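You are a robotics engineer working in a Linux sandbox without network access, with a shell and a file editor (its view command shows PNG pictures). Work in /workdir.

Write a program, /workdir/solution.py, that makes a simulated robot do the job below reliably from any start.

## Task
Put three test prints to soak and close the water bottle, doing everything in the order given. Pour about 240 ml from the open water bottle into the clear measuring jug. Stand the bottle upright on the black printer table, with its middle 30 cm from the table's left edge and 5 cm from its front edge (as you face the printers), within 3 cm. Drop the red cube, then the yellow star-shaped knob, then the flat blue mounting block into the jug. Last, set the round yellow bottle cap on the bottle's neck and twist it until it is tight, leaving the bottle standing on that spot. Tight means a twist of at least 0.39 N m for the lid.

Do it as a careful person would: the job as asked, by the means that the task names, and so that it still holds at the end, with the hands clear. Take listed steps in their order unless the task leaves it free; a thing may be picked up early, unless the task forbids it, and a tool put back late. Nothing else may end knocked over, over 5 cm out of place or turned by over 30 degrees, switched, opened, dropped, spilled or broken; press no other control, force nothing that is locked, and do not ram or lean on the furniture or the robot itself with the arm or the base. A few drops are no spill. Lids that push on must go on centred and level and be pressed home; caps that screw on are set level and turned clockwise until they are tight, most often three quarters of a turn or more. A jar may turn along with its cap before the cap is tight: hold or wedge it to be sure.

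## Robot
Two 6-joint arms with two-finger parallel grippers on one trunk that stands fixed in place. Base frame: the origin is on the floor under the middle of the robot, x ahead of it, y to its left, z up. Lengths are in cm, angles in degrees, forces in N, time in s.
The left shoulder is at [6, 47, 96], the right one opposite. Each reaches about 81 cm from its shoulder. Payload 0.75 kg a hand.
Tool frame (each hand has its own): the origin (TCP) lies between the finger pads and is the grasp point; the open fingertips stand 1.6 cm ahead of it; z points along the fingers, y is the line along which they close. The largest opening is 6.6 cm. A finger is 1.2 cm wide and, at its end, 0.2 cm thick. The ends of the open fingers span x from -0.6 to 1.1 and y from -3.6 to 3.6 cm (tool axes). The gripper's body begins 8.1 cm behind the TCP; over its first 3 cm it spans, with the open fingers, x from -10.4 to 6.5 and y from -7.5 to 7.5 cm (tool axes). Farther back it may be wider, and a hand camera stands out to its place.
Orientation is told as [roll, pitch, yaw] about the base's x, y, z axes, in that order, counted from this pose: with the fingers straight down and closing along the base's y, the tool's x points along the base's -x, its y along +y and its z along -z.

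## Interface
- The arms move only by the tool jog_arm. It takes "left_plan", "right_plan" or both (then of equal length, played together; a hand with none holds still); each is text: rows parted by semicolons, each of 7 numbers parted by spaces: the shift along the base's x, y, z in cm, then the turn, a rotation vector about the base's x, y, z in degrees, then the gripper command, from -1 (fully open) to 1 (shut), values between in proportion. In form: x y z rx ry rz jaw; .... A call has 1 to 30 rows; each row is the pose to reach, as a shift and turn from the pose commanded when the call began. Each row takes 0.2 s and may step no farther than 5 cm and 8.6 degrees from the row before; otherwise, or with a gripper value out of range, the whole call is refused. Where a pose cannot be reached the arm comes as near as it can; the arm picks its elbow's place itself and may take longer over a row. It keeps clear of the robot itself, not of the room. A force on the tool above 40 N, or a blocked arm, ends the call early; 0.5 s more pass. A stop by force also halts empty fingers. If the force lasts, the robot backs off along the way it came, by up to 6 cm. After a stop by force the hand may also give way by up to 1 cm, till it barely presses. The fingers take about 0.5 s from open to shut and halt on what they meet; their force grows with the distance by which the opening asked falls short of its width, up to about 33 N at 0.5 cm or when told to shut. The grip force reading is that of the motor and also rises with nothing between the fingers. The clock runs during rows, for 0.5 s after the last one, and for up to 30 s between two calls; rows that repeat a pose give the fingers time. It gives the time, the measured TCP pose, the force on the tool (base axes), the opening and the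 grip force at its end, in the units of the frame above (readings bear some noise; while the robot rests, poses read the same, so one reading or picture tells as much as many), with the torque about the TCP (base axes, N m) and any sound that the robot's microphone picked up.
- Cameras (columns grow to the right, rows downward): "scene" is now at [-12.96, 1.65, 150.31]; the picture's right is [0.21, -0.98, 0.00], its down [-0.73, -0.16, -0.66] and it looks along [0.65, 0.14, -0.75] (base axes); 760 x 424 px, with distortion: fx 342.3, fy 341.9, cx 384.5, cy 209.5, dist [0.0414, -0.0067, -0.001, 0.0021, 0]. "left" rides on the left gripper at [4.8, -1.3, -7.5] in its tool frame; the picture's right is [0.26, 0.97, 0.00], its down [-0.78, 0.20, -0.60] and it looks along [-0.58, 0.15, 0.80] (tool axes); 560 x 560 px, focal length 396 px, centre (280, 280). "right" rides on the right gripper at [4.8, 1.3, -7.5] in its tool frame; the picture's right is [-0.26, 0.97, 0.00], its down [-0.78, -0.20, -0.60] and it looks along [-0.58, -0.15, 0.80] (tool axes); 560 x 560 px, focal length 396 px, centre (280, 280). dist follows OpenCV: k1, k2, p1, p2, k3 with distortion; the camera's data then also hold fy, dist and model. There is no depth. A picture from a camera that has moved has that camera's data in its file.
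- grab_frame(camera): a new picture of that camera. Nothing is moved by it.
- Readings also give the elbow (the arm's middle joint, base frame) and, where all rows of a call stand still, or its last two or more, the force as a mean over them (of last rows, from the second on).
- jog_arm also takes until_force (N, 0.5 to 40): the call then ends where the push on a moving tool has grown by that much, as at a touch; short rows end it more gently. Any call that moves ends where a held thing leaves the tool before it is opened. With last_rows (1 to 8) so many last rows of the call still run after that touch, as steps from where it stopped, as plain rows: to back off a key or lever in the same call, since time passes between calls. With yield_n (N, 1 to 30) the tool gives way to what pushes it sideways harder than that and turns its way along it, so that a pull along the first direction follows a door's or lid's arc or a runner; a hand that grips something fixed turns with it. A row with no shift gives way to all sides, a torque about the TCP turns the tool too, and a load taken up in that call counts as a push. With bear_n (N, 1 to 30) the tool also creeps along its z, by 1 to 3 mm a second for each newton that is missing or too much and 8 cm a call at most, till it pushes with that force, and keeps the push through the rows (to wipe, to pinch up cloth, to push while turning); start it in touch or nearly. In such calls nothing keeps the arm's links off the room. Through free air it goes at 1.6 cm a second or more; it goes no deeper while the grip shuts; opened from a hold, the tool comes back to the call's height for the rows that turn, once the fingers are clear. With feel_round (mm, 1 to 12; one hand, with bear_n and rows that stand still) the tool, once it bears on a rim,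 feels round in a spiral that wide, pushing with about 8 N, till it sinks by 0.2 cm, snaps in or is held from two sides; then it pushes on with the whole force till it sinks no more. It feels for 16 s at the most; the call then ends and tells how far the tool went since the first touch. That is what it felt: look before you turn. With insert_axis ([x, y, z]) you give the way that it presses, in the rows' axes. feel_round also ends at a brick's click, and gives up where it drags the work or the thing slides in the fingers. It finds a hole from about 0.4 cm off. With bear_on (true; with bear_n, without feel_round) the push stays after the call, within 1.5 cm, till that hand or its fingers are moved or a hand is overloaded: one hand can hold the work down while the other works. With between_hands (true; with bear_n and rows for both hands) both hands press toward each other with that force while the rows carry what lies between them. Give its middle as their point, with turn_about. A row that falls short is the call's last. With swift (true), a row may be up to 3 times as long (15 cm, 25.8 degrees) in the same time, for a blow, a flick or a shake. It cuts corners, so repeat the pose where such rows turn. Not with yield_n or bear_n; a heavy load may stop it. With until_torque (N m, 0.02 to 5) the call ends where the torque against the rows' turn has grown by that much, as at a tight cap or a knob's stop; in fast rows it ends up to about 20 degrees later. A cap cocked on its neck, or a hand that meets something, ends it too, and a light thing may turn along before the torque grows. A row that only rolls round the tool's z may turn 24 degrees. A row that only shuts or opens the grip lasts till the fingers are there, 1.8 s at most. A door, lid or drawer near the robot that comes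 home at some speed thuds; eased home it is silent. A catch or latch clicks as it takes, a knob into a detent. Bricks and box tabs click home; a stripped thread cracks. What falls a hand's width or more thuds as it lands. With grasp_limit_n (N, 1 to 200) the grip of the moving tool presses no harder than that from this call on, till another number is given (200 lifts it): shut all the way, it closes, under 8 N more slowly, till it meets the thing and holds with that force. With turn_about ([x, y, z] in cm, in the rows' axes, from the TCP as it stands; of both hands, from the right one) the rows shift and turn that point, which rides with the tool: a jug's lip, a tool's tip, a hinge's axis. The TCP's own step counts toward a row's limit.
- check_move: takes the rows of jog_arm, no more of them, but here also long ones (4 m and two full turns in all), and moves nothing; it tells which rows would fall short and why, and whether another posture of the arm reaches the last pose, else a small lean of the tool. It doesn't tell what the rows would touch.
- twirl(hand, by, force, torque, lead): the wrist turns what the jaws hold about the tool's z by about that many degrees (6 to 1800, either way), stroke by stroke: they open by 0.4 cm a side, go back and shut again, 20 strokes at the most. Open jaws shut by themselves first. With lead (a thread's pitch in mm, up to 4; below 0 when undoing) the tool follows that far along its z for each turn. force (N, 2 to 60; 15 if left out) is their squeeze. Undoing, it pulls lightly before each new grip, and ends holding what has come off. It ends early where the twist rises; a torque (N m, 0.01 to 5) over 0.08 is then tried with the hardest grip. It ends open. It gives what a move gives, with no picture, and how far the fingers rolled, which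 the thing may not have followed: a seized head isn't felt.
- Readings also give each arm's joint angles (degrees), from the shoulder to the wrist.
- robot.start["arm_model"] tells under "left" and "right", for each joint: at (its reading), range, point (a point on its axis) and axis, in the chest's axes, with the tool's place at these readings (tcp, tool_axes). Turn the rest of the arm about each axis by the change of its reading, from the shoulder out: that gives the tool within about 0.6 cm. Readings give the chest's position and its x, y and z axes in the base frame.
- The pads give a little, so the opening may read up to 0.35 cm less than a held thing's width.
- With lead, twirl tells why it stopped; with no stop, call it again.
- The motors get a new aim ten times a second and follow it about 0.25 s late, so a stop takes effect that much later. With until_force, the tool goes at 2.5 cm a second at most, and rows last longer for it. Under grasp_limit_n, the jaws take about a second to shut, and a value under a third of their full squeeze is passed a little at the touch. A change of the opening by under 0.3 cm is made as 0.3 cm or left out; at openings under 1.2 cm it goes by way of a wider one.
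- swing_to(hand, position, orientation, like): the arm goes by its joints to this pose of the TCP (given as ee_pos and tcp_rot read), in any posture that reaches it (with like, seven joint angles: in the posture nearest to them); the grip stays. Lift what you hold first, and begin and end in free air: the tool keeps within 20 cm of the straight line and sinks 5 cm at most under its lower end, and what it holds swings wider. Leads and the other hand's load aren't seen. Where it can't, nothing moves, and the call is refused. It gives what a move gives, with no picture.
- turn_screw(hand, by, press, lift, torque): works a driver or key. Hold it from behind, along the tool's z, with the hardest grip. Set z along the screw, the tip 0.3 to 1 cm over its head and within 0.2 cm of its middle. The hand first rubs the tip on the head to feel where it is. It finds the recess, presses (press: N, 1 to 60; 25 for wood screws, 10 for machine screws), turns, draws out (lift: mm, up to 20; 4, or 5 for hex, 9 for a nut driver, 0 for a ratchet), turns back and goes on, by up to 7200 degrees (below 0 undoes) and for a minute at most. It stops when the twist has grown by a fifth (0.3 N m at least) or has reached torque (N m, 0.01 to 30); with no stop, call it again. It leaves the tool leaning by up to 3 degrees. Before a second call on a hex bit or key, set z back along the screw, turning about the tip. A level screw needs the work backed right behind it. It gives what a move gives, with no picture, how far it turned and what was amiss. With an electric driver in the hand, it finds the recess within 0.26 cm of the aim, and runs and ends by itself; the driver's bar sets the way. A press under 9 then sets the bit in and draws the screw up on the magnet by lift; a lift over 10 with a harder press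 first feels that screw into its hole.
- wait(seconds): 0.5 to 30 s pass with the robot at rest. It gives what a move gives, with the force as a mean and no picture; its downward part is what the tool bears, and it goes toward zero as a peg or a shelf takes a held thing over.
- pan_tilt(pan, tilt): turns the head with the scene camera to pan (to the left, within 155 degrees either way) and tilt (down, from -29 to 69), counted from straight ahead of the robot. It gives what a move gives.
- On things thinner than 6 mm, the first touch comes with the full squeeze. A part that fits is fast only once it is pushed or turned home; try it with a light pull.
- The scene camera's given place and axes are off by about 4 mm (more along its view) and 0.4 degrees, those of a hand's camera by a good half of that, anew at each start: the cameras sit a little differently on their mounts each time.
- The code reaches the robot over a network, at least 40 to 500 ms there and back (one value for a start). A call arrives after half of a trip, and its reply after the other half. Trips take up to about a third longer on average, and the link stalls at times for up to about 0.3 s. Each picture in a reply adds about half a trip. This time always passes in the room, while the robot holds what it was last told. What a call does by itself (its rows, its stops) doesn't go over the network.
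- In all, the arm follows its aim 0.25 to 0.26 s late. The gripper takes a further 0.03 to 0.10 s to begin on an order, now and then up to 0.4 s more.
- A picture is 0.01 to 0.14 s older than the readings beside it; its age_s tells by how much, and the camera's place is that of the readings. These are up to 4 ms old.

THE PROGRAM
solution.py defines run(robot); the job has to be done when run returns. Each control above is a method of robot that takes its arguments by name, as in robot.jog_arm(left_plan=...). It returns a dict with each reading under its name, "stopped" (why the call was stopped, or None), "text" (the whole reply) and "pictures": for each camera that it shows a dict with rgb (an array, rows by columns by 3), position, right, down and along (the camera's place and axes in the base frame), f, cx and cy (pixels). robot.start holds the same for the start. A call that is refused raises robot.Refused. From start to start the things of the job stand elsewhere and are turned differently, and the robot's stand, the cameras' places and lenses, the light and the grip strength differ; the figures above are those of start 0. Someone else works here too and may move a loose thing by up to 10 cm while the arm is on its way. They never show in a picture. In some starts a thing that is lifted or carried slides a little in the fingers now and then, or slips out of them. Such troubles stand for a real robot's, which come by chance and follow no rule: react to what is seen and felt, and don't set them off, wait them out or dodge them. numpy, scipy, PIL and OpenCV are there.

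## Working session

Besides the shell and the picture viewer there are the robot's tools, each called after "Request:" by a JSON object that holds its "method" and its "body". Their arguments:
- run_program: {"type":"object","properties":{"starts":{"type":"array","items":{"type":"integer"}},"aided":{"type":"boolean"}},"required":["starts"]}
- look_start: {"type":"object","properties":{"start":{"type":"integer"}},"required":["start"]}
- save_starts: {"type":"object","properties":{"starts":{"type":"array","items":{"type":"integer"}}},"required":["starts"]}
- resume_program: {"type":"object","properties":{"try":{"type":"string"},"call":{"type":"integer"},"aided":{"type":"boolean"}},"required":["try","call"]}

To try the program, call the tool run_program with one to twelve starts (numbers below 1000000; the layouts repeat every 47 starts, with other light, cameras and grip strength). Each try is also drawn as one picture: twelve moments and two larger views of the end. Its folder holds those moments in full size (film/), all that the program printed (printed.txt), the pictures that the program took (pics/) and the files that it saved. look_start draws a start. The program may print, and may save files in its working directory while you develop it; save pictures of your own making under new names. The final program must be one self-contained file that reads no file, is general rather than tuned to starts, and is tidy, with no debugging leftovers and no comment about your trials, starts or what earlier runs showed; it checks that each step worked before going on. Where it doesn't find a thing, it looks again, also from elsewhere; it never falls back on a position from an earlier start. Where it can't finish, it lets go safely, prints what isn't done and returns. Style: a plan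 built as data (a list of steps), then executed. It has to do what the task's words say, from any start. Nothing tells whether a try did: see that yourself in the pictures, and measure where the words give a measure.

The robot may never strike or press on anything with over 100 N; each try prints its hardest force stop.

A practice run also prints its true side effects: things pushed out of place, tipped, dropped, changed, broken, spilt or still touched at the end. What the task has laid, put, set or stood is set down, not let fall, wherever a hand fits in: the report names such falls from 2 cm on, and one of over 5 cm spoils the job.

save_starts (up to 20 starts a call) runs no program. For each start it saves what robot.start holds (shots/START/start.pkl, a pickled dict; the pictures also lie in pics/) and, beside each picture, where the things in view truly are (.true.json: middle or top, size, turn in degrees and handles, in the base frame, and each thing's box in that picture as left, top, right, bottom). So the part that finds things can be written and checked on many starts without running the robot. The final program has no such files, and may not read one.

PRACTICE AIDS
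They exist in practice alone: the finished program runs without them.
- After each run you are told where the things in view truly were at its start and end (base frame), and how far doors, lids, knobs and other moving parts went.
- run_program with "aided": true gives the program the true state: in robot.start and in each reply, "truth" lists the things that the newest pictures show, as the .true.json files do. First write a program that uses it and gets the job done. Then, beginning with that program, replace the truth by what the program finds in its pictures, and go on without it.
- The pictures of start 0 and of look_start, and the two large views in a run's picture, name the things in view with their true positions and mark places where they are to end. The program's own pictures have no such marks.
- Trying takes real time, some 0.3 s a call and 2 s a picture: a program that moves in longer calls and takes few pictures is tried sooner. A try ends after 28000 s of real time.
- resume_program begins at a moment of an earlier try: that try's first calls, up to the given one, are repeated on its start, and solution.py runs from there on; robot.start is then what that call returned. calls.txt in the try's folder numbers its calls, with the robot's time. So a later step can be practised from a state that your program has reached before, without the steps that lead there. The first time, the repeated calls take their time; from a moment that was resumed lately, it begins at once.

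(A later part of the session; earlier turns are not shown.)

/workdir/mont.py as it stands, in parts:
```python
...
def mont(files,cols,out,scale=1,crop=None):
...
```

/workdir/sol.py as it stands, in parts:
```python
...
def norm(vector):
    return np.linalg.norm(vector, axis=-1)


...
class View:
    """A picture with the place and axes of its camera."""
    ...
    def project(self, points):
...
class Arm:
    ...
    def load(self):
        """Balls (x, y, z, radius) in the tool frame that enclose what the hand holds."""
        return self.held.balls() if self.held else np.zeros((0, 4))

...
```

Request:
{"method": "run_program", "body": {"starts": [120,121,123,124,126,129,130,132,133,136,137,138], "aided": false}}

```text
start 120: the program ran to its end; ended at 613 s after 307 calls; force stops 0; side effects: none; picture: runs/046_start120/film.png
truly, at the start (base frame, cm): water bottle middle [48.4, -2.4, 86.6], turned 94.0 degrees; measuring jug middle [41.7, 12.5, 83.2], turned 57.0 degrees; printer table top [45.0, 3.0, 76.0], turned -90.0 degrees; printed cube middle [38.1, 1.8, 77.5], turned 101.0 degrees; printed knob middle [49.0, -11.0, 77.3], turned -90.0 degrees; printed mount middle [49.0, -18.0, 77.0], turned -90.0 degrees; lid middle [38.0, -4.0, 76.6], turned -90.0 degrees; printed bracket middle [40.1, -18.8, 77.0], turned 2.0 degrees; belt tension knob middle [53.7, 1.0, 81.6], turned to 150.0 degrees (shut 0.0, open 180.0); blue mount brass insert middle [49.0, -18.0, 78.3], slid to -0.0 (shut 0.0, open 0.6); printed fan cover middle [44.3, -26.3, 77.3], turned -85.0 degrees; data cable middle [56.8, 2.2, 78.5]; filament scrap middle [52.7, -19.1, 76.2], turned -70.0 degrees
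truly, at the end (base frame, cm): water bottle middle [38.9, -10.9, 86.6], turned 84.0 degrees; measuring jug middle [41.7, 12.6, 83.2], turned 57.0 degrees; printer table top [45.0, 3.0, 76.0], turned -90.0 degrees; printed cube middle [40.4, 8.3, 80.3], turned 177.0 degrees; printed knob middle [38.6, 12.2, 80.5], turned -47.0 degrees; printed mount middle [42.9, 12.0, 79.6], turned -100.0 degrees; lid middle [38.9, -10.9, 97.0], turned 131.0 degrees; large printer print key middle [37.9, -46.0, 81.1], slid to -0.0 (shut 0.0, open 0.2); large printer heat key middle [37.9, -48.3, 81.1], slid to -0.0 (shut 0.0, open 0.2); large printer park key middle [37.9, -50.5, 81.1], slid to -0.0 (shut 0.0, open 0.2); printed fan cover middle [44.3, -26.3, 77.3], turned -85.0 degrees
truly, parts that move: belt tension knob turns from 0 (shut) to 180 (open) degrees: 150 at the start, 150 to 150 on the way, 150 at the end; blue mount brass insert slides from 0 (shut) to 6 (open) mm: -0 at the start, -0 to -0 on the way, 0 at the end; large printer print key slides from 0 (shut) to 2 (open) mm: -0 at the start, -0 to -0 on the way, -0 at the end; small printer park key slides from 0 (shut) to 2 (open) mm: -0 at the start, -0 to -0 on the way, -0 at the end; camera light button slides from 0 (shut) to 2 (open) mm: -0 at the start, -0 to -0 on the way, -0 at the end; small printer heat key slides from 0 (shut) to 2 (open) mm: -0 at the start, -0 to -0 on the way, -0 at the end; small printer print key slides from 0 (shut) to 2 (open) mm: -0 at the start, -0 to -0 on the way, -0 at the end; small printer bed slides from 0 (shut) to 190 (open) mm: 0 at the start, 0 to 0 on the way, 0 at the end
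all steps are done

start 121: the program ran to its end; ended at 584 s after 291 calls; force stops 0; side effects: none; picture: runs/046_start121/film.png
truly, at the start (base frame, cm): water bottle middle [38.2, 4.3, 86.6], turned 49.0 degrees; measuring jug middle [32.1, 20.2, 83.2], turned -170.0 degrees; printer table top [35.0, 8.0, 76.0], turned -90.0 degrees; printed cube middle [28.1, 6.0, 77.5], turned -145.0 degrees; printed knob middle [39.8, -4.5, 77.3], turned -101.0 degrees; printed mount middle [39.0, -13.0, 77.0], turned -90.0 degrees; printed bracket middle [30.1, -13.8, 77.0], turned 2.0 degrees; blue mount brass insert middle [39.0, -13.0, 78.3], slid to -0.0 (shut 0.0, open 0.6); lid middle [28.0, 1.0, 76.6], turned -90.0 degrees; printed fan cover middle [34.3, -21.3, 77.3], turned -85.0 degrees; filament scrap middle [42.7, -14.1, 76.2], turned -70.0 degrees; data cable middle [46.8, 7.2, 78.5]; filament tube middle [68.8, 13.5, 109.6]; filament tube middle [69.0, 13.6, 109.9]; filament tube middle [69.1, 13.4, 109.3]; motor cable middle [57.9, 20.1, 82.9]
truly, at the end (base frame, cm): water bottle middle [29.9, -6.5, 86.6], turned 80.0 degrees; measuring jug middle [32.1, 20.3, 83.2], turned -170.0 degrees; printer table top [35.0, 8.0, 76.0], turned -90.0 degrees; printed cube middle [35.4, 22.6, 80.1], turned -100.0 degrees; printed knob middle [31.5, 19.0, 80.0], turned -45.0 degrees; printed mount middle [35.0, 19.5, 79.6], turned 11.0 degrees; large printer print key middle [27.9, -41.0, 81.1], slid to -0.0 (shut 0.0, open 0.2); lid middle [29.9, -6.5, 97.0], turned 142.0 degrees; blue mount brass insert middle [34.8, 18.4, 80.3], slid to 0.0 (shut 0.0, open 0.6); printed fan cover middle [34.3, -21.3, 77.3], turned -85.0 degrees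; head cable middle [60.2, -46.3, 103.5]; filament tube middle [61.1, -43.9, 104.9]; filament tube middle [61.3, -43.9, 105.3]; filament tube middle [61.3, -44.0, 104.6]; large build plate middle [47.2, -55.6, 85.4], turned -90.0 degrees; printed bracket middle [30.1, -13.8, 77.0], turned 2.0 degrees
truly, parts that move: blue mount brass insert slides from 0 (shut) to 6 (open) mm: -0 at the start, -0 to -0 on the way, 0 at the end; small printer print key slides from 0 (shut) to 2 (open) mm: -0 at the start, -0 to -0 on the way, -0 at the end; small printer heat key slides from 0 (shut) to 2 (open) mm: -0 at the start, -0 to -0 on the way, -0 at the end; small printer park key slides from 0 (shut) to 2 (open) mm: -0 at the start, -0 to -0 on the way, -0 at the end; large printer print key slides from 0 (shut) to 2 (open) mm: -0 at the start, -0 to -0 on the way, -0 at the end; large printer bed slides from 0 (shut) to 330 (open) mm: 0 at the start, 0 to 0 on the way, 0 at the end; small printer gantry slides from -16 (shut) to 200 (open) mm: -0 at the start, -0 to -0 on the way, -0 at the end; belt tension knob turns from 0 (shut) to 180 (open) degrees: 150 at the start, 150 to 150 on the way, 150 at the end
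all steps are done

start 123: the program ran to its end; ended at 633 s after 365 calls; force stops 0; side effects: none; picture: runs/046_start123/film.png
truly, at the start (base frame, cm): water bottle middle [40.6, -3.6, 86.6], turned 93.0 degrees; measuring jug middle [38.7, 14.2, 83.2], turned 92.0 degrees; printer table top [40.0, 3.0, 76.0], turned -90.0 degrees; printed cube middle [32.4, 3.8, 77.5], turned -42.0 degrees; printed knob middle [44.8, -11.2, 77.3], turned 165.0 degrees; printed mount middle [44.0, -18.0, 77.0], turned -90.0 degrees; lid middle [33.0, -4.0, 76.6], turned -90.0 degrees; printed bracket middle [35.1, -18.8, 77.0], turned 2.0 degrees; blue mount brass insert middle [44.0, -18.0, 78.3], slid to -0.0 (shut 0.0, open 0.6); belt tension knob middle [48.7, 1.0, 81.6], turned to 150.0 degrees (shut 0.0, open 180.0); printed fan cover middle [39.3, -26.3, 77.3], turned -85.0 degrees; filament scrap middle [47.7, -19.1, 76.2], turned -70.0 degrees; data cable middle [51.8, 2.2, 78.5]; filament scrap middle [52.8, -1.9, 76.3], turned -20.0 degrees
truly, at the end (base frame, cm): water bottle middle [34.6, -10.3, 86.6], turned 53.0 degrees; measuring jug middle [40.2, 10.8, 83.2], turned 92.0 degrees; printer table top [40.0, 3.0, 76.0], turned -90.0 degrees; printed cube middle [38.9, 7.1, 80.4], turned 4.0 degrees; printed knob middle [38.1, 10.9, 80.7], turned 109.0 degrees; printed mount middle [42.4, 9.4, 79.2], turned -86.0 degrees; lid middle [34.6, -10.3, 97.0], turned 179.0 degrees; large printer print key middle [32.9, -46.0, 81.1], slid to -0.0 (shut 0.0, open 0.2); large printer heat key middle [32.9, -48.3, 81.1], slid to -0.0 (shut 0.0, open 0.2); large printer park key middle [32.9, -50.5, 81.1], slid to -0.0 (shut 0.0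, open 0.2); printed fan cover middle [39.3, -26.3, 77.3], turned -85.0 degrees; printed bracket middle [35.1, -18.8, 77.0], turned 2.0 degrees
truly, parts that move: blue mount brass insert slides from 0 (shut) to 6 (open) mm: -0 at the start, -0 to -0 on the way, 0 at the end; belt tension knob turns from 0 (shut) to 180 (open) degrees: 150 at the start, 150 to 150 on the way, 150 at the end; large printer print key slides from 0 (shut) to 2 (open) mm: -0 at the start, -0 to -0 on the way, -0 at the end; camera light button slides from 0 (shut) to 2 (open) mm: -0 at the start, -0 to -0 on the way, -0 at the end; small printer park key slides from 0 (shut) to 2 (open) mm: -0 at the start, -0 to -0 on the way, -0 at the end; small printer heat key slides from 0 (shut) to 2 (open) mm: -0 at the start, -0 to -0 on the way, -0 at the end; small printer print key slides from 0 (shut) to 2 (open) mm: -0 at the start, -0 to -0 on the way, -0 at the end; small printer bed slides from 0 (shut) to 190 (open) mm: 0 at the start, 0 to 0 on the way, 0 at the end
trouble: the jug is not seen where it was
all steps are done

start 124: the program ran to its end; ended at 536 s after 301 calls; force stops 0; side effects: none; picture: runs/046_start124/film.png
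truly, at the start (base frame, cm): water bottle middle [38.9, -2.5, 86.6], turned 95.0 degrees; measuring jug middle [33.3, 13.2, 83.2], turned 130.0 degrees; printer table top [35.0, 3.0, 76.0], turned -90.0 degrees; printed cube middle [29.0, 2.1, 77.5], turned 136.0 degrees; printed knob middle [40.2, -11.1, 77.3], turned -60.0 degrees; printed mount middle [39.0, -18.0, 77.0], turned -90.0 degrees; belt tension knob middle [43.7, 1.0, 81.6], turned to 150.0 degrees (shut 0.0, open 180.0); lid middle [28.0, -4.0, 76.6], turned -90.0 degrees; printed bracket middle [30.1, -18.8, 77.0], turned 2.0 degrees; blue mount brass insert middle [39.0, -18.0, 78.3], slid to -0.0 (shut 0.0, open 0.6); data cable middle [46.8, 2.2, 78.5]; printed fan cover middle [34.3, -26.3, 77.3], turned -85.0 degrees; filament scrap middle [42.7, -19.1, 76.2], turned -70.0 degrees; filament tube middle [68.8, 8.5, 109.6]; filament tube middle [69.0, 8.6, 109.9]; filament tube middle [69.1, 8.4, 109.3]
truly, at the end (base frame, cm): water bottle middle [29.6, -11.3, 86.6], turned 164.0 degrees; measuring jug middle [33.3, 13.2, 83.2], turned 131.0 degrees; printer table top [35.0, 3.0, 76.0], turned -90.0 degrees; printed cube middle [32.0, 10.6, 80.2], turned 121.0 degrees; printed knob middle [35.9, 10.0, 79.4], turned -23.0 degrees; printed mount middle [33.9, 14.5, 79.4], turned -121.0 degrees; lid middle [29.6, -11.3, 97.0], turned 179.0 degrees; large printer print key middle [27.9, -46.0, 81.1], slid to -0.0 (shut 0.0, open 0.2); printed fan cover middle [34.3, -26.3, 77.3], turned -85.0 degrees; printed bracket middle [30.1, -18.8, 77.0], turned 2.0 degrees; filament tube middle [61.1, -48.9, 104.9]; filament tube middle [61.3, -48.9, 105.3]; head cable middle [60.2, -51.3, 103.5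]; filament tube middle [61.3, -49.0, 104.6]
truly, parts that move: belt tension knob turns from 0 (shut) to 180 (open) degrees: 150 at the start, 150 to 150 on the way, 150 at the end; blue mount brass insert slides from 0 (shut) to 6 (open) mm: -0 at the start, -0 to -0 on the way, 0 at the end; small printer print key slides from 0 (shut) to 2 (open) mm: -0 at the start, -0 to -0 on the way, -0 at the end; small printer heat key slides from 0 (shut) to 2 (open) mm: -0 at the start, -0 to -0 on the way, -0 at the end; small printer park key slides from 0 (shut) to 2 (open) mm: -0 at the start, -0 to -0 on the way, -0 at the end; large printer print key slides from 0 (shut) to 2 (open) mm: -0 at the start, -0 to -0 on the way, -0 at the end; small printer gantry slides from -16 (shut) to 200 (open) mm: -0 at the start, -0 to -0 on the way, -0 at the end; camera light button slides from 0 (shut) to 2 (open) mm: -0 at the start, -0 to -0 on the way, -0 at the end
all steps are done

start 126: the program ran to its end; ended at 559 s after 292 calls; force stops 0; side effects: none; picture: runs/046_start126/film.png
truly, at the start (base frame, cm): water bottle middle [38.3, -3.3, 86.6], turned 108.0 degrees; measuring jug middle [32.8, 7.6, 83.2], turned 165.0 degrees; printer table top [35.0, -2.0, 76.0], turned -90.0 degrees; printed cube middle [29.7, -0.1, 77.5], turned -103.0 degrees; printed knob middle [40.6, -16.0, 77.3], turned 0.0 degrees; printed mount middle [39.0, -23.0, 77.0], turned -90.0 degrees; blue mount brass insert middle [39.0, -23.0, 78.3], slid to -0.0 (shut 0.0, open 0.6); lid middle [28.0, -9.0, 76.6], turned -90.0 degrees; printed bracket middle [30.1, -23.8, 77.0], turned 2.0 degrees; filament scrap middle [42.7, -24.1, 76.2], turned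 -70.0 degrees; printed fan cover middle [34.3, -31.3, 77.3], turned -85.0 degrees; data cable middle [46.8, -2.8, 78.5]; small printer print key middle [52.5, -24.7, 79.6], slid to -0.0 (shut 0.0, open 0.2); small printer heat key middle [52.4, -26.8, 79.6], slid to -0.0 (shut 0.0, open 0.2); small build plate middle [58.9, -4.8, 85.4], turned -90.0 degrees; filament scrap middle [47.8, -6.9, 76.3], turned -20.0 degrees
truly, at the end (base frame, cm): water bottle middle [29.8, -14.9, 86.6], turned 125.0 degrees; measuring jug middle [32.8, 7.6, 83.2], turned 165.0 degrees; printer table top [35.0, -2.0, 76.0], turned -90.0 degrees; printed cube middle [31.5, 6.6, 80.2], turned -44.0 degrees; printed knob middle [34.4, 9.7, 79.4], turned -177.0 degrees; printed mount middle [36.2, 6.3, 79.2], turned -116.0 degrees; lid middle [29.8, -14.9, 97.0], turned -160.0 degrees; large printer print key middle [27.9, -51.0, 81.1], slid to -0.0 (shut 0.0, open 0.2); printed fan cover middle [34.3, -31.3, 77.3], turned -85.0 degrees; printed bracket middle [30.1, -23.8, 77.0], turned 2.0 degrees; filament scrap middle [42.7, -24.1, 76.2], turned -70.0 degrees
truly, parts that move: blue mount brass insert slides from 0 (shut) to 6 (open) mm: -0 at the start, -0 to -0 on the way, 0 at the end; small printer print key slides from 0 (shut) to 2 (open) mm: -0 at the start, -0 to -0 on the way, -0 at the end; small printer heat key slides from 0 (shut) to 2 (open) mm: -0 at the start, -0 to -0 on the way, -0 at the end; large printer print key slides from 0 (shut) to 2 (open) mm: -0 at the start, -0 to -0 on the way, -0 at the end; small printer gantry slides from -16 (shut) to 200 (open) mm: -0 at the start, -0 to -0 on the way, -0 at the end; belt tension knob turns from 0 (shut)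 to 180 (open) degrees: 150 at the start, 150 to 150 on the way, 150 at the end; near spool dryer lid turns from 0 (shut) to 98 (open) degrees: -0 at the start, -0 to -0 on the way, -0 at the end; camera light button slides from 0 (shut) to 2 (open) mm: -0 at the start, -0 to -0 on the way, -0 at the end
all steps are done

start 129: the program ran to its end; ended at 612 s after 299 calls; force stops 0; side effects: none; picture: runs/046_start129/film.png
truly, at the start (base frame, cm): water bottle middle [43.4, -1.9, 86.6], turned -129.0 degrees; measuring jug middle [40.5, 14.2, 83.2], turned 86.0 degrees; printer table top [40.0, 3.0, 76.0], turned -90.0 degrees; printed cube middle [32.0, 3.2, 77.5], turned -76.0 degrees; printed knob middle [44.0, -11.0, 77.3], turned -90.0 degrees; printed mount middle [44.0, -18.0, 77.0], turned -90.0 degrees; lid middle [33.0, -4.0, 76.6], turned -90.0 degrees; printed bracket middle [35.1, -18.8, 77.0], turned 2.0 degrees; belt tension knob middle [48.7, 1.0, 81.6], turned to 150.0 degrees (shut 0.0, open 180.0); blue mount brass insert middle [44.0, -18.0, 78.3], slid to -0.0 (shut 0.0, open 0.6); printed fan cover middle [39.3, -26.3, 77.3], turned -85.0 degrees; data cable middle [51.8, 2.2, 78.5]; filament scrap middle [47.7, -19.1, 76.2], turned -70.0 degrees; small printer print key middle [57.5, -19.7, 79.6], slid to -0.0 (shut 0.0, open 0.2)
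truly, at the end (base frame, cm): water bottle middle [34.7, -11.1, 86.6], turned -118.0 degrees; measuring jug middle [40.5, 14.1, 83.2], turned 86.0 degrees; printer table top [40.0, 3.0, 76.0], turned -90.0 degrees; printed cube middle [43.5, 12.8, 80.2], turned 116.0 degrees; printed knob middle [38.0, 13.3, 80.3], turned -166.0 degrees; printed mount middle [40.7, 10.8, 79.6], turned -87.0 degrees; lid middle [34.7, -11.1, 97.0], turned -106.0 degrees; large printer print key middle [32.9, -46.0, 81.1], slid to -0.0 (shut 0.0, open 0.2); large printer heat key middle [32.9, -48.3, 81.1], slid to -0.0 (shut 0.0, open 0.2); large printer park key middle [32.9, -50.5, 81.1], slid to -0.0 (shut 0.0, open 0.2); printed fan cover middle [39.3, -26.3, 77.3], turned -85.0 degrees; printed bracket middle [35.1, -18.8, 77.0], turned 2.0 degrees
truly, parts that move: belt tension knob turns from 0 (shut) to 180 (open) degrees: 150 at the start, 150 to 150 on the way, 150 at the end; blue mount brass insert slides from 0 (shut) to 6 (open) mm: -0 at the start, -0 to -0 on the way, 0 at the end; small printer print key slides from 0 (shut) to 2 (open) mm: -0 at the start, -0 to -0 on the way, -0 at the end; large printer print key slides from 0 (shut) to 2 (open) mm: -0 at the start, -0 to -0 on the way, -0 at the end; camera light button slides from 0 (shut) to 2 (open) mm: -0 at the start, -0 to -0 on the way, -0 at the end; small printer park key slides from 0 (shut) to 2 (open) mm: -0 at the start, -0 to -0 on the way, -0 at the end; small printer heat key slides from 0 (shut) to 2 (open) mm: -0 at the start, -0 to -0 on the way, -0 at the end; small printer bed slides from 0 (shut) to 190 (open) mm: 0 at the start, 0 to 0 on the way, 0 at the end
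all steps are done

start 130: the program ran to its end; ended at 673 s after 340 calls; force stops 0; side effects: none; picture: runs/046_start130/film.png
truly, at the start (base frame, cm): water bottle middle [38.0, 5.1, 86.6], turned 177.0 degrees; measuring jug middle [32.3, 17.5, 83.2], turned 33.0 degrees; printer table top [35.0, 8.0, 76.0], turned -90.0 degrees; printed cube middle [31.4, 5.8, 77.5], turned 98.0 degrees; printed knob middle [40.1, -5.2, 77.3], turned -11.0 degrees; printed mount middle [39.0, -13.0, 77.0], turned -90.0 degrees; printed bracket middle [30.1, -13.8, 77.0], turned 2.0 degrees; blue mount brass insert middle [39.0, -13.0, 78.3], slid to -0.0 (shut 0.0, open 0.6); belt tension knob middle [43.7, 6.0, 81.6], turned to 150.0 degrees (shut 0.0, open 180.0); lid middle [28.0, 1.0, 76.6], turned -90.0 degrees; printed fan cover middle [34.3, -21.3, 77.3], turned -85.0 degrees; filament scrap middle [42.7, -14.1, 76.2], turned -70.0 degrees; data cable middle [46.8, 7.2, 78.5]; small printer print key middle [52.5, -14.7, 79.6], slid to -0.0 (shut 0.0, open 0.2); small printer heat key middle [52.4, -16.8, 79.6], slid to -0.0 (shut 0.0, open 0.2); small printer park key middle [52.3, -18.9, 79.6], slid to -0.0 (shut 0.0, open 0.2)
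truly, at the end (base frame, cm): water bottle middle [29.7, -6.6, 86.6], turned 152.0 degrees; measuring jug middle [32.3, 17.5, 83.2], turned 33.0 degrees; printer table top [35.0, 8.0, 76.0], turned -90.0 degrees; printed cube middle [28.0, 15.8, 80.5], turned 10.0 degrees; printed knob middle [31.3, 18.9, 79.5], turned -19.0 degrees; printed mount middle [32.6, 15.1, 79.0], turned -143.0 degrees; large printer print key middle [27.9, -41.0, 81.1], slid to -0.0 (shut 0.0, open 0.2); lid middle [29.7, -6.6, 97.0], turned -170.0 degrees; printed fan cover middle [34.3, -21.3, 77.3], turned -85.0 degrees; head cable middle [60.2, -46.3, 103.5]; filament tube middle [61.1, -43.9, 104.9]; filament tube middle [61.3, -43.9, 105.3]; filament tube middle [61.3, -44.0, 104.6]; large build plate middle [47.2, -55.6, 85.4], turned -90.0 degrees; printed bracket middle [30.1, -13.8, 77.0], turned 2.0 degrees
truly, parts that move: blue mount brass insert slides from 0 (shut) to 6 (open) mm: -0 at the start, -0 to -0 on the way, 0 at the end; belt tension knob turns from 0 (shut) to 180 (open) degrees: 150 at the start, 150 to 150 on the way, 150 at the end; small printer print key slides from 0 (shut) to 2 (open) mm: -0 at the start, -0 to -0 on the way, -0 at the end; small printer heat key slides from 0 (shut) to 2 (open) mm: -0 at the start, -0 to -0 on the way, -0 at the end; small printer park key slides from 0 (shut) to 2 (open) mm: -0 at the start, -0 to -0 on the way, -0 at the end; large printer print key slides from 0 (shut) to 2 (open) mm: -0 at the start, -0 to -0 on the way, -0 at the end; large printer bed slides from 0 (shut) to 330 (open) mm: 0 at the start, 0 to 0 on the way, 0 at the end; small printer head slides from -220 (shut) to 0 (open) mm: -0 at the start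, -0 to -0 on the way, -0 at the end
all steps are done

start 132: the program ran to its end; ended at 517 s after 307 calls; force stops 0; side effects: none; picture: runs/046_start132/film.png
truly, at the start (base frame, cm): water bottle middle [43.2, 5.5, 86.6], turned -129.0 degrees; measuring jug middle [36.3, 18.5, 83.2], turned -15.0 degrees; printer table top [40.0, 8.0, 76.0], turned -90.0 degrees; printed cube middle [33.1, 8.0, 77.5], turned -109.0 degrees; printed knob middle [44.0, -6.0, 77.3], turned -90.0 degrees; printed mount middle [44.0, -13.0, 77.0], turned -90.0 degrees; printed bracket middle [35.1, -13.8, 77.0], turned 2.0 degrees; lid middle [33.0, 1.0, 76.6], turned -90.0 degrees; blue mount brass insert middle [44.0, -13.0, 78.3], slid to -0.0 (shut 0.0, open 0.6); printed fan cover middle [39.3, -21.3, 77.3], turned -85.0 degrees; filament scrap middle [47.7, -14.1, 76.2], turned -70.0 degrees; data cable middle [51.8, 7.2, 78.5]; small printer print key middle [57.5, -14.7, 79.6], slid to -0.0 (shut 0.0, open 0.2); small printer heat key middle [57.4, -16.8, 79.6], slid to -0.0 (shut 0.0, open 0.2); large printer print key middle [32.9, -41.0, 81.1], slid to -0.0 (shut 0.0, open 0.2); small printer park key middle [57.3, -18.9, 79.6], slid to -0.0 (shut 0.0, open 0.2)
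truly, at the end (base frame, cm): water bottle middle [34.6, -6.4, 86.6], turned -126.0 degrees; measuring jug middle [36.3, 18.5, 83.2], turned -15.0 degrees; printer table top [40.0, 8.0, 76.0], turned -90.0 degrees; printed cube middle [33.1, 16.3, 80.4], turned -43.0 degrees; printed knob middle [32.8, 20.7, 79.4], turned -93.0 degrees; printed mount middle [36.7, 19.8, 79.8], turned -114.0 degrees; large printer print key middle [32.9, -41.0, 81.1], slid to -0.0 (shut 0.0, open 0.2); large printer heat key middle [32.9, -43.3, 81.1], slid to -0.0 (shut 0.0, open 0.2); large printer park key middle [32.9, -45.5, 81.1], slid to -0.0 (shut 0.0, open 0.2); lid middle [34.6, -6.4, 97.0], turned 142.0 degrees; blue mount brass insert middle [37.6, 19.7, 80.8], slid to 0.0 (shut 0.0, open 0.6); printed fan cover middle [39.3, -21.3, 77.3], turned -85.0 degrees
truly, parts that move: blue mount brass insert slides from 0 (shut) to 6 (open) mm: -0 at the start, -0 to -0 on the way, 0 at the end; small printer print key slides from 0 (shut) to 2 (open) mm: -0 at the start, -0 to -0 on the way, -0 at the end; small printer heat key slides from 0 (shut) to 2 (open) mm: -0 at the start, -0 to -0 on the way, -0 at the end; large printer print key slides from 0 (shut) to 2 (open) mm: -0 at the start, -0 to -0 on the way, -0 at the end; small printer park key slides from 0 (shut) to 2 (open) mm: -0 at the start, -0 to -0 on the way, -0 at the end; small printer head slides from -220 (shut) to 0 (open) mm: -0 at the start, -0 to -0 on the way, -0 at the end; belt tension knob turns from 0 (shut) to 180 (open) degrees: 150 at the start, 150 to 150 on the way, 150 at the end; camera light button slides from 0 (shut) to 2 (open) mm: -0 at the start, -0 to -0 on the way, -0 at the end
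all steps are done

start 133: the program ran to its end; ended at 740 s after 402 calls; force stops 0; side effects: none; picture: runs/046_start133/film.png
truly, at the start (base frame, cm): water bottle middle [40.0, -2.0, 86.6], turned -90.0 degrees; measuring jug middle [38.7, 14.4, 83.2], turned -90.0 degrees; printer table top [40.0, 3.0, 76.0], turned -90.0 degrees; printed cube middle [32.8, 2.4, 77.5], turned 110.0 degrees; printed knob middle [42.1, -9.9, 77.3], turned 103.0 degrees; printed mount middle [44.0, -18.0, 77.0], turned -90.0 degrees; printed bracket middle [35.1, -18.8, 77.0], turned 2.0 degrees; lid middle [33.0, -4.0, 76.6], turned -90.0 degrees; blue mount brass insert middle [44.0, -18.0, 78.3], slid to -0.0 (shut 0.0, open 0.6); printed fan cover middle [39.3, -26.3, 77.3], turned -85.0 degrees; belt tension knob middle [48.7, 1.0, 81.6], turned to 150.0 degrees (shut 0.0, open 180.0); filament scrap middle [47.7, -19.1, 76.2], turned -70.0 degrees; data cable middle [51.8, 2.2, 78.5]; large printer print key middle [32.9, -46.0, 81.1], slid to -0.0 (shut 0.0, open 0.2)
truly, at the end (base frame, cm): water bottle middle [34.9, -11.5, 86.6], turned -84.0 degrees; measuring jug middle [38.7, 14.4, 83.2], turned -90.0 degrees; printer table top [40.0, 3.0, 76.0], turned -90.0 degrees; printed cube middle [40.1, 18.2, 80.3], turned 87.0 degrees; printed knob middle [41.0, 14.4, 80.6], turned -61.0 degrees; printed mount middle [36.6, 15.1, 79.1], turned -68.0 degrees; lid middle [34.9, -11.5, 97.0], turned 163.0 degrees; large printer print key middle [32.9, -46.0, 81.1], slid to -0.0 (shut 0.0, open 0.2); large printer heat key middle [32.9, -48.3, 81.1], slid to -0.0 (shut 0.0, open 0.2); large printer park key middle [32.9, -50.5,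 81.1], slid to -0.0 (shut 0.0, open 0.2); printed fan cover middle [39.3, -26.3, 77.3], turned -85.0 degrees; printed bracket middle [35.1, -18.8, 77.0], turned 2.0 degrees
truly, parts that move: blue mount brass insert slides from 0 (shut) to 6 (open) mm: -0 at the start, -0 to -0 on the way, 0 at the end; belt tension knob turns from 0 (shut) to 180 (open) degrees: 150 at the start, 150 to 150 on the way, 150 at the end; large printer print key slides from 0 (shut) to 2 (open) mm: -0 at the start, -0 to -0 on the way, -0 at the end; camera light button slides from 0 (shut) to 2 (open) mm: -0 at the start, -0 to -0 on the way, -0 at the end; small printer park key slides from 0 (shut) to 2 (open) mm: -0 at the start, -0 to -0 on the way, -0 at the end; small printer heat key slides from 0 (shut) to 2 (open) mm: -0 at the start, -0 to -0 on the way, -0 at the end; small printer print key slides from 0 (shut) to 2 (open) mm: -0 at the start, -0 to -0 on the way, -0 at the end; small printer bed slides from 0 (shut) to 190 (open) mm: 0 at the start, 0 to 0 on the way, 0 at the end
trouble: the bottle has slid in the fingers
all steps are done

start 136: the program ran to its end; ended at 622 s after 322 calls; force stops 0; side effects: none; picture: runs/046_start136/film.png
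truly, at the start (base frame, cm): water bottle middle [35.0, 3.0, 86.6], turned -90.0 degrees; measuring jug middle [31.7, 18.0, 83.2], turned 53.0 degrees; printer table top [35.0, 8.0, 76.0], turned -90.0 degrees; printed cube middle [27.9, 6.7, 77.5], turned -18.0 degrees; printed knob middle [37.1, -5.4, 77.3], turned 68.0 degrees; printed mount middle [39.0, -13.0, 77.0], turned -90.0 degrees; belt tension knob middle [43.7, 6.0, 81.6], turned to 150.0 degrees (shut 0.0, open 180.0); printed bracket middle [30.1, -13.8, 77.0], turned 2.0 degrees; blue mount brass insert middle [39.0, -13.0, 78.3], slid to -0.0 (shut 0.0, open 0.6); lid middle [28.0, 1.0, 76.6], turned -90.0 degrees; data cable middle [46.8, 7.2, 78.5]; printed fan cover middle [34.3, -21.3, 77.3], turned -85.0 degrees; filament tube middle [68.8, 13.5, 109.6]; filament tube middle [69.0, 13.6, 109.9]; filament tube middle [69.1, 13.4, 109.3]; filament scrap middle [42.7, -14.1, 76.2], turned -70.0 degrees
truly, at the end (base frame, cm): water bottle middle [29.5, -6.4, 86.6], turned -77.0 degrees; measuring jug middle [31.7, 18.0, 83.2], turned 53.0 degrees; printer table top [35.0, 8.0, 76.0], turned -90.0 degrees; printed cube middle [28.5, 15.2, 80.4], turned -87.0 degrees; printed knob middle [32.4, 14.9, 80.4], turned 44.0 degrees; printed mount middle [30.3, 19.0, 79.1], turned -164.0 degrees; large printer print key middle [27.9, -41.0, 81.1], slid to -0.0 (shut 0.0, open 0.2); lid middle [29.5, -6.4, 97.0], turned 118.0 degrees; printed fan cover middle [34.3, -21.3, 77.3], turned -85.0 degrees; head cable middle [60.2, -46.3, 103.5]; filament tube middle [61.1, -43.9, 104.9]; filament tube middle [61.3, -43.9, 105.3]; filament tube middle [61.3, -44.0, 104.6]; large build plate middle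 [47.2, -55.6, 85.4], turned -90.0 degrees; printed bracket middle [30.1, -13.8, 77.0], turned 2.0 degrees; large printer bed middle [48.4, -55.6, 84.9], slid to 0.0 (shut 0.0, open 33.0)
truly, parts that move: belt tension knob turns from 0 (shut) to 180 (open) degrees: 150 at the start, 150 to 150 on the way, 150 at the end; blue mount brass insert slides from 0 (shut) to 6 (open) mm: -0 at the start, -0 to -0 on the way, 0 at the end; small printer print key slides from 0 (shut) to 2 (open) mm: -0 at the start, -0 to -0 on the way, -0 at the end; small printer heat key slides from 0 (shut) to 2 (open) mm: -0 at the start, -0 to -0 on the way, -0 at the end; small printer park key slides from 0 (shut) to 2 (open) mm: -0 at the start, -0 to -0 on the way, -0 at the end; large printer print key slides from 0 (shut) to 2 (open) mm: -0 at the start, -0 to -0 on the way, -0 at the end; large printer heat key slides from 0 (shut) to 2 (open) mm: -0 at the start, -0 to -0 on the way, -0 at the end; large printer park key slides from 0 (shut) to 2 (open) mm: -0 at the start, -0 to -0 on the way, -0 at the end
all steps are done

start 137: the program ran to its end; ended at 571 s after 293 calls; force stops 0; side effects: none; picture: runs/046_start137/film.png
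truly, at the start (base frame, cm): water bottle middle [40.0, 3.0, 86.6], turned -90.0 degrees; measuring jug middle [36.1, 18.6, 83.2], turned 110.0 degrees; printer table top [40.0, 8.0, 76.0], turned -90.0 degrees; printed cube middle [33.3, 5.8, 77.5], turned -92.0 degrees; printed knob middle [43.2, -4.6, 77.3], turned 37.0 degrees; printed mount middle [43.5, -11.8, 77.0], turned 178.0 degrees; lid middle [33.0, 1.0, 76.6], turned -90.0 degrees; printed bracket middle [35.1, -13.8, 77.0], turned 2.0 degrees; blue mount brass insert middle [43.5, -11.8, 78.3], slid to -0.0 (shut 0.0, open 0.6); belt tension knob middle [48.7, 6.0, 81.6], turned to 150.0 degrees (shut 0.0, open 180.0); printed fan cover middle [39.3, -21.3, 77.3], turned -85.0 degrees; filament scrap middle [47.7, -14.1, 76.2], turned -70.0 degrees; data cable middle [51.8, 7.2, 78.5]; small printer print key middle [57.5, -14.7, 79.6], slid to -0.0 (shut 0.0, open 0.2); filament scrap middle [52.8, 3.1, 76.3], turned -20.0 degrees; small printer heat key middle [57.4, -16.8, 79.6], slid to -0.0 (shut 0.0, open 0.2)
truly, at the end (base frame, cm): water bottle middle [34.0, -5.6, 86.6], turned -87.0 degrees; measuring jug middle [36.1, 18.6, 83.2], turned 110.0 degrees; printer table top [40.0, 8.0, 76.0], turned -90.0 degrees; printed cube middle [37.1, 14.4, 80.2], turned -50.0 degrees; printed knob middle [38.9, 18.1, 80.4], turned 50.0 degrees; printed mount middle [34.3, 18.3, 79.5], turned -120.0 degrees; large printer print key middle [32.9, -41.0, 81.1], slid to -0.0 (shut 0.0, open 0.2); large printer heat key middle [32.9, -43.3, 81.1], slid to -0.0 (shut 0.0, open 0.2); large printer park key middle [32.9, -45.5, 81.1], slid to -0.0 (shut 0.0, open 0.2); lid middle [34.0, -5.6, 97.0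], turned 138.0 degrees; blue mount brass insert middle [33.5, 18.6, 80.5], slid to 0.0 (shut 0.0, open 0.6); printed fan cover middle [39.3, -21.3, 77.3], turned -85.0 degrees
truly, parts that move: blue mount brass insert slides from 0 (shut) to 6 (open) mm: -0 at the start, -0 to -0 on the way, 0 at the end; belt tension knob turns from 0 (shut) to 180 (open) degrees: 150 at the start, 150 to 150 on the way, 150 at the end; small printer print key slides from 0 (shut) to 2 (open) mm: -0 at the start, -0 to -0 on the way, -0 at the end; small printer heat key slides from 0 (shut) to 2 (open) mm: -0 at the start, -0 to -0 on the way, -0 at the end; large printer print key slides from 0 (shut) to 2 (open) mm: -0 at the start, -0 to -0 on the way, -0 at the end; camera light button slides from 0 (shut) to 2 (open) mm: -0 at the start, -0 to -0 on the way, -0 at the end; small printer park key slides from 0 (shut) to 2 (open) mm: -0 at the start, -0 to -0 on the way, -0 at the end; small printer bed slides from 0 (shut) to 190 (open) mm: 0 at the start, 0 to 0 on the way, 0 at the end
all steps are done

start 138: the program ran to its end; ended at 566 s after 307 calls; force stops 0; side effects: none; picture: runs/046_start138/film.png
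truly, at the start (base frame, cm): water bottle middle [44.0, 1.5, 86.6], turned 6.0 degrees; measuring jug middle [34.8, 12.1, 83.2], turned 99.0 degrees; printer table top [40.0, 3.0, 76.0], turned -90.0 degrees; printed cube middle [34.7, 2.1, 77.5], turned 120.0 degrees; printed knob middle [45.3, -10.8, 77.3], turned -99.0 degrees; printed mount middle [44.0, -18.0, 77.0], turned -90.0 degrees; lid middle [33.0, -4.0, 76.6], turned -90.0 degrees; printed bracket middle [35.1, -18.8, 77.0], turned 2.0 degrees; blue mount brass insert middle [44.0, -18.0, 78.3], slid to -0.0 (shut 0.0, open 0.6); printed fan cover middle [39.3, -26.3, 77.3], turned -85.0 degrees; data cable middle [51.8, 2.2, 78.5]; filament scrap middle [47.7, -19.1, 76.2], turned -70.0 degrees; filament scrap middle [52.8, -1.9, 76.3], turned -20.0 degrees
truly, at the end (base frame, cm): water bottle middle [34.8, -11.1, 86.6], turned -38.0 degrees; measuring jug middle [34.8, 12.1, 83.2], turned 99.0 degrees; printer table top [40.0, 3.0, 76.0], turned -90.0 degrees; printed cube middle [32.6, 9.9, 80.3], turned 146.0 degrees; printed knob middle [34.7, 13.2, 80.6], turned -64.0 degrees; printed mount middle [37.0, 9.1, 79.6], turned -130.0 degrees; lid middle [34.8, -11.1, 97.0], turned -98.0 degrees; large printer print key middle [32.9, -46.0, 81.1], slid to -0.0 (shut 0.0, open 0.2); large printer heat key middle [32.9, -48.3, 81.1], slid to -0.0 (shut 0.0, open 0.2); large printer park key middle [32.9, -50.5, 81.1], slid to -0.0 (shut 0.0, open 0.2); printed fan cover middle [39.3, -26.3, 77.3], turned -85.0 degrees; printed bracket middle [35.1, -18.8, 77.0], turned 2.0 degrees
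truly, parts that move: blue mount brass insert slides from 0 (shut) to 6 (open) mm: -0 at the start, -0 to -0 on the way, 0 at the end; large printer print key slides from 0 (shut) to 2 (open) mm: -0 at the start, -0 to -0 on the way, -0 at the end; belt tension knob turns from 0 (shut) to 180 (open) degrees: 150 at the start, 150 to 150 on the way, 150 at the end; camera light button slides from 0 (shut) to 2 (open) mm: -0 at the start, -0 to -0 on the way, -0 at the end; small printer park key slides from 0 (shut) to 2 (open) mm: -0 at the start, -0 to -0 on the way, -0 at the end; small printer heat key slides from 0 (shut) to 2 (open) mm: -0 at the start, -0 to -0 on the way, -0 at the end; small printer print key slides from 0 (shut) to 2 (open) mm: -0 at the start, -0 to -0 on the way, -0 at the end; small printer head slides from -220 (shut) to 0 (open) mm: -0 at the start, -0 to -0 on the way, -0 at the end
all steps are done
```

```bash
cd /workdir; cmp solution.py final_046.py && echo same; ls runs/046_start123 runs/046_start123/film; ls runs/046_start123/pics | grep png | tr '\n' ' '; echo; sed -n '1,6p' runs/046_start123/calls.txt | cut -c1-220; echo ...; tail -32 runs/046_start123/calls.txt | cut -c1-200; cat mont.py
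```

```text
same
runs/046_start123:
calls.txt
film
film.png
pics
printed.txt
solution.py

runs/046_start123/film:
00_0s.png
01_35s.png
02_72s.png
03_141s.png
04_198s.png
05_284s.png
06_358s.png
07_430s.png
08_510s.png
09_531s.png
10_624s.png
11_633s.png
000_left.png 000_right.png 000_scene.png 005_scene.png 010_left.png 014_left.png 017_left.png 021_left.png 024_left.png 028_left.png 032_left.png 035_left.png 042_right.png 046_right.png 050_right.png 054_right.png 058_right.png 062_right.png 065_right.png 069_right.png 075_right.png 095_right.png 106_right.png 107_scene.png 108_left.png 109_right.png 125_left.png 129_left.png 132_left.png 136_left.png 139_left.png 142_left.png 145_left.png 149_left.png 155_right.png 158_right.png 162_right.png 165_right.png 168_right.png 172_right.png 175_right.png 178_right.png 188_right.png 189_scene.png 190_left.png 191_right.png 197_right.png 200_right.png 201_scene.png 202_left.png 203_right.png 205_scene.png 206_left.png 207_right.png 209_right.png 212_scene.png 213_left.png 214_right.png 215_left.png 218_right.png 219_left.png 223_right.png 224_left.png 227_right.png 228_left.png 231_right.png 232_left.png 236_right.png 237_left.png 244_right.png 245_scene.png 246_left.png 247_right.png 249_right.png 252_right.png 262_scene.png 263_left.png 264_right.png 268_left.png 278_scene.png 279_left.png 280_right.png 285_left.png 287_scene.png 291_right.png 302_scene.png 303_left.png 304_right.png 309_right.png 311_scene.png 315_right.png 326_scene.png 327_left.png 328_right.png 333_right.png 335_scene.png 336_scene.png 337_left.png 338_right.png 342_left.png 343_scene.png 344_left.png 345_right.png 353_right.png 359_right.png 366_right.png 367_right.png 380_right.png 402_scene.png 403_scene.png 404_left.png 405_right.png 
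1 2.5 s jog_arm
2 4.9 s jog_arm
3 6.1 s pan_tilt
4 6.1 s grab_frame
5 7.5 s jog_arm
6 13.2 s jog_arm
...
334 578.1 s jog_arm
335 579.9 s jog_arm
336 581.5 s jog_arm
337 583.1 s jog_arm
338 584.4 s jog_arm
339 586.0 s jog_arm
340 587.0 s jog_arm
341 588.0 s wait
342 588.1 s grab_frame
343 590.3 s jog_arm
344 591.4 s wait
345 592.5 s jog_arm
346 593.7 s jog_arm
347 594.9 s jog_arm
348 596.5 s jog_arm
349 598.0 s jog_arm
350 604.6 s jog_arm
351 609.0 s jog_arm
352 610.2 s jog_arm
353 611.3 s jog_arm
354 612.5 s jog_arm
355 614.1 s jog_arm
356 616.5 s jog_arm
357 620.0 s jog_arm
358 621.6 s jog_arm
359 624.4 s jog_arm
360 627.2 s jog_arm
361 632.5 s jog_arm
362 632.6 s grab_frame
363 632.7 s grab_frame
364 632.8 s grab_frame
365 632.9 s grab_frame
import sys,cv2,numpy as np
def mont(files,cols,out,scale=1,crop=None):
    ims=[]
    for f in files:
        im=cv2.imread(f) if isinstance(f,str) else f
        if crop: im=im[crop[1]:crop[3],crop[0]:crop[2]]
        im=cv2.resize(im,None,fx=scale,fy=scale,interpolation=cv2.INTER_CUBIC if scale>1 else cv2.INTER_AREA)
        ims.append(im)
    h=max(i.shape[0] for i in ims);w=max(i.shape[1] for i in ims)
    rows=(len(ims)+cols-1)//cols
    M=np.zeros((rows*h,cols*w,3),np.uint8)
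    for k,im in enumerate(ims):
        M[k//cols*h:k//cols*h+im.shape[0],k%cols*w:k%cols*w+im.shape[1]]=im
    cv2.imwrite(out,M)
if __name__=='__main__':
    mont(sys.argv[4:],int(sys.argv[1]),sys.argv[3],float(sys.argv[2]))
```

View /workdir/runs/046_start123/film.png

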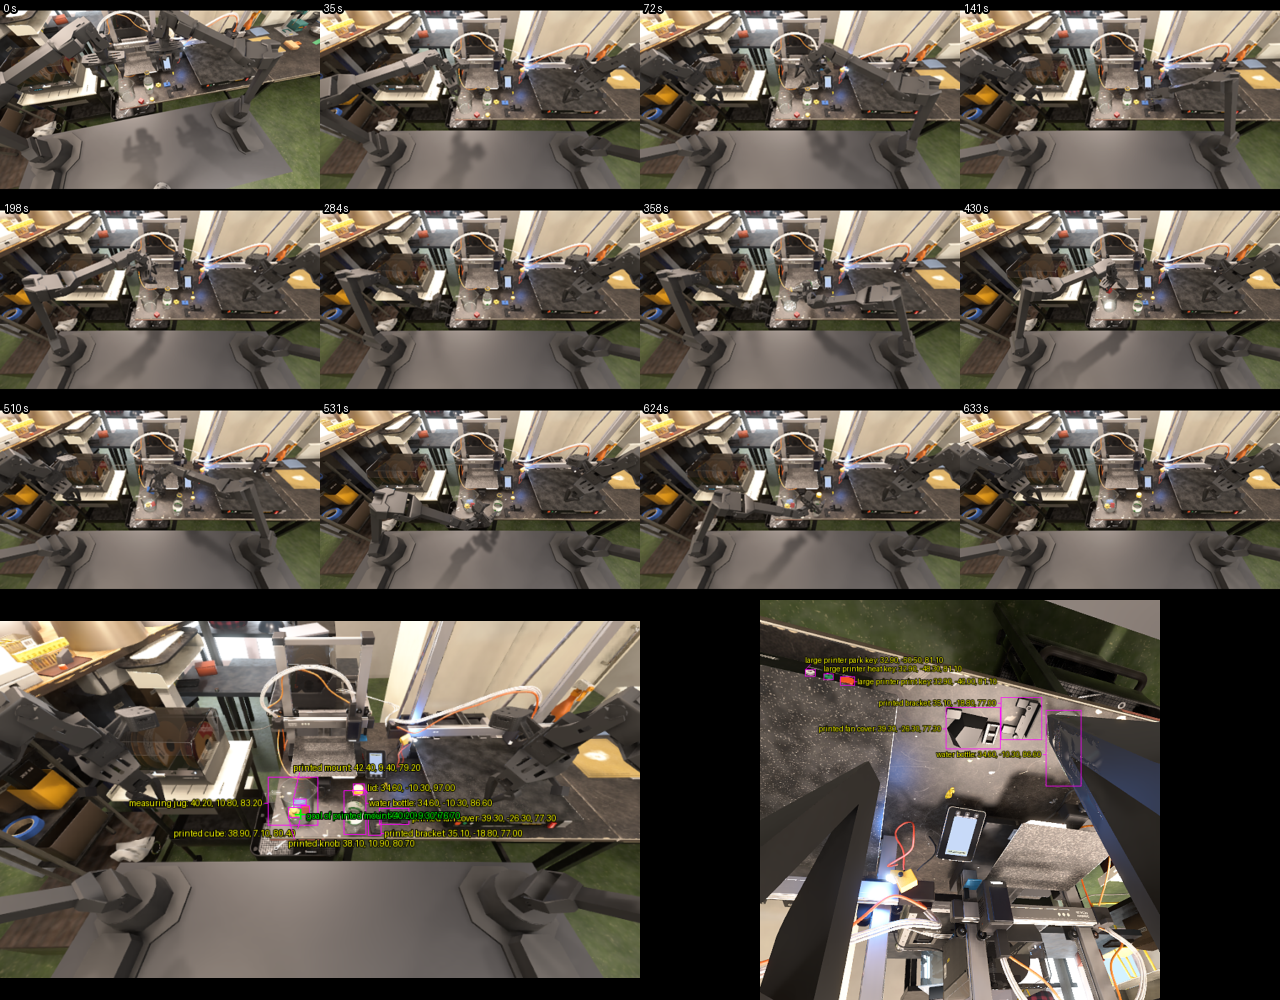

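View /workdir/runs/046_start133/film.png

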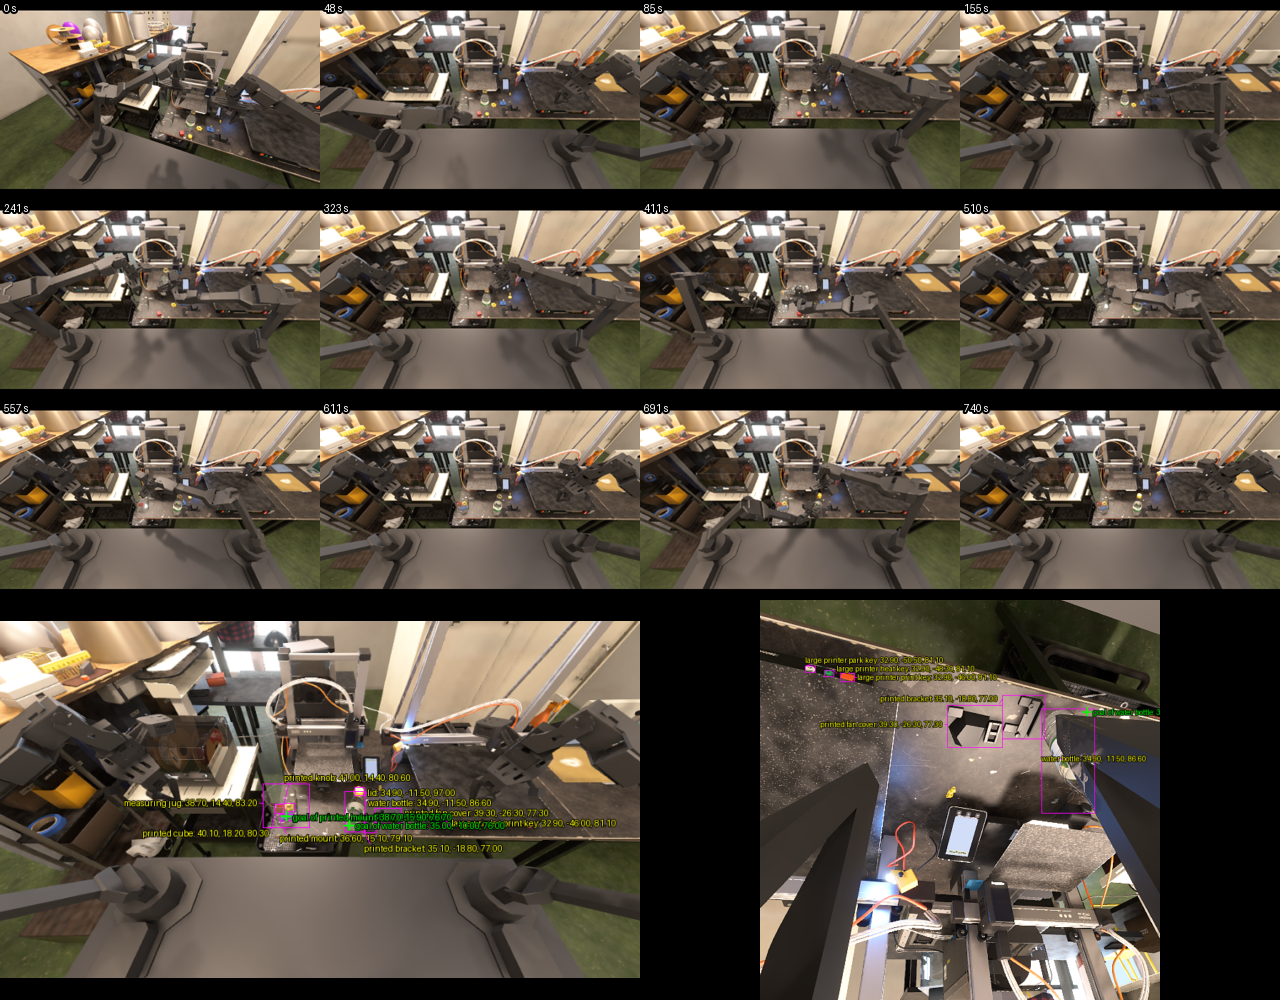

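```bash
cd /workdir; cat > e48.py <<'E'
import glob,json,cv2,numpy as np
from mont import mont
from sol import View
# true jug middle and turn at the end
J={120:(41.7,12.6,57),121:(32.1,20.3,-170),123:(40.2,10.8,92),124:(33.3,13.2,131),126:(32.8,7.6,165),129:(40.5,14.1,86),130:(32.3,17.5,33),132:(36.3,18.5,-15),133:(38.7,14.4,-90),136:(31.7,18.0,53),137:(36.1,18.6,110),138:(34.8,12.1,99)}
ims=[]
for s,(x,y,h) in J.items():
    fs=sorted(glob.glob(f'runs/046_start{s}/pics/*_left.json'));P=np.array([json.load(open(f))['position'] for f in fs])
    low=[i for i in range(1,len(fs)) if P[i,2]<88 and np.linalg.norm(P[i]-P[i-1])<.3]
    runs=np.split(low,np.flatnonzero(np.diff(low)>1)+1);i=max(runs,key=len)[-1]
    j=json.load(open(fs[i]));im=cv2.imread(fs[i][:-5]+'.png');j['rgb']=im;v=View('left',j)
    c=v.project([x-1.45*np.cos(np.radians(h)),y-1.45*np.sin(np.radians(h)),82]).astype(int)
    a,b=np.clip(c-170,0,220);im=im[b:b+340,a:a+340].copy()
    cv2.putText(im,str(s),(5,22),0,.7,(0,255,255),2);ims.append(im)
mont(ims,4,'m.png',1)
d='runs/046_start123/pics/';e='runs/046_start133/pics/'
def crop(f):return cv2.resize(cv2.imread(f)[150:310,280:440],(400,400),interpolation=cv2.INTER_CUBIC)
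A=[crop(d+'005_scene.png'),crop('runs/046_start123/film/03_141s.png') if 0 else crop(d+'107_scene.png'),crop(d+'189_scene.png')]
R=sorted(glob.glob(e+'*_right.png'));print([f[-13:-10] for f in R][:24])
mont(A,3,'m2.png',1)
E
python3 e48.py; ls runs/046_start133/pics | grep png | sed -n '20,45p' | tr '\n' ' '; cat runs/046_start*/printed.txt | sort | uniq -c
python3 - <<'E'
import numpy as np
R={120:(45,3,38.9,-10.9),121:(35,8,29.9,-6.5),123:(40,3,34.6,-10.3),124:(35,3,29.6,-11.3),126:(35,-2,29.8,-14.9),129:(40,3,34.7,-11.1),130:(35,8,29.7,-6.6),132:(40,8,34.6,-6.4),133:(40,3,34.9,-11.5),136:(35,8,29.5,-6.4),137:(40,8,34.0,-5.6),138:(40,3,34.8,-11.1)}
print({s:round(float(np.hypot(x-(a-5),y-(b-13))),1) for s,(a,b,x,y) in R.items()})
E
```

```text
['000', '043', '048', '052', '056', '060', '064', '068', '071', '078', '101', '112', '115', '121', '125', '131', '165', '167', '171', '189', '193', '196', '199', '203']
071_right.png 078_right.png 101_right.png 112_right.png 113_scene.png 114_left.png 115_right.png 121_right.png 125_right.png 131_right.png 140_left.png 144_left.png 147_left.png 150_left.png 154_left.png 157_left.png 160_left.png 163_scene.png 164_left.png 165_right.png 167_right.png 171_right.png 189_right.png 193_right.png 196_right.png 199_right.png      12 all steps are done
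      1 trouble: the bottle has slid in the fingers
      1 trouble: the jug is not seen where it was
{120: 1.4, 121: 1.5, 123: 0.5, 124: 1.4, 126: 0.2, 129: 1.1, 130: 1.6, 132: 1.5, 133: 1.5, 136: 1.5, 137: 1.2, 138: 1.1}
```

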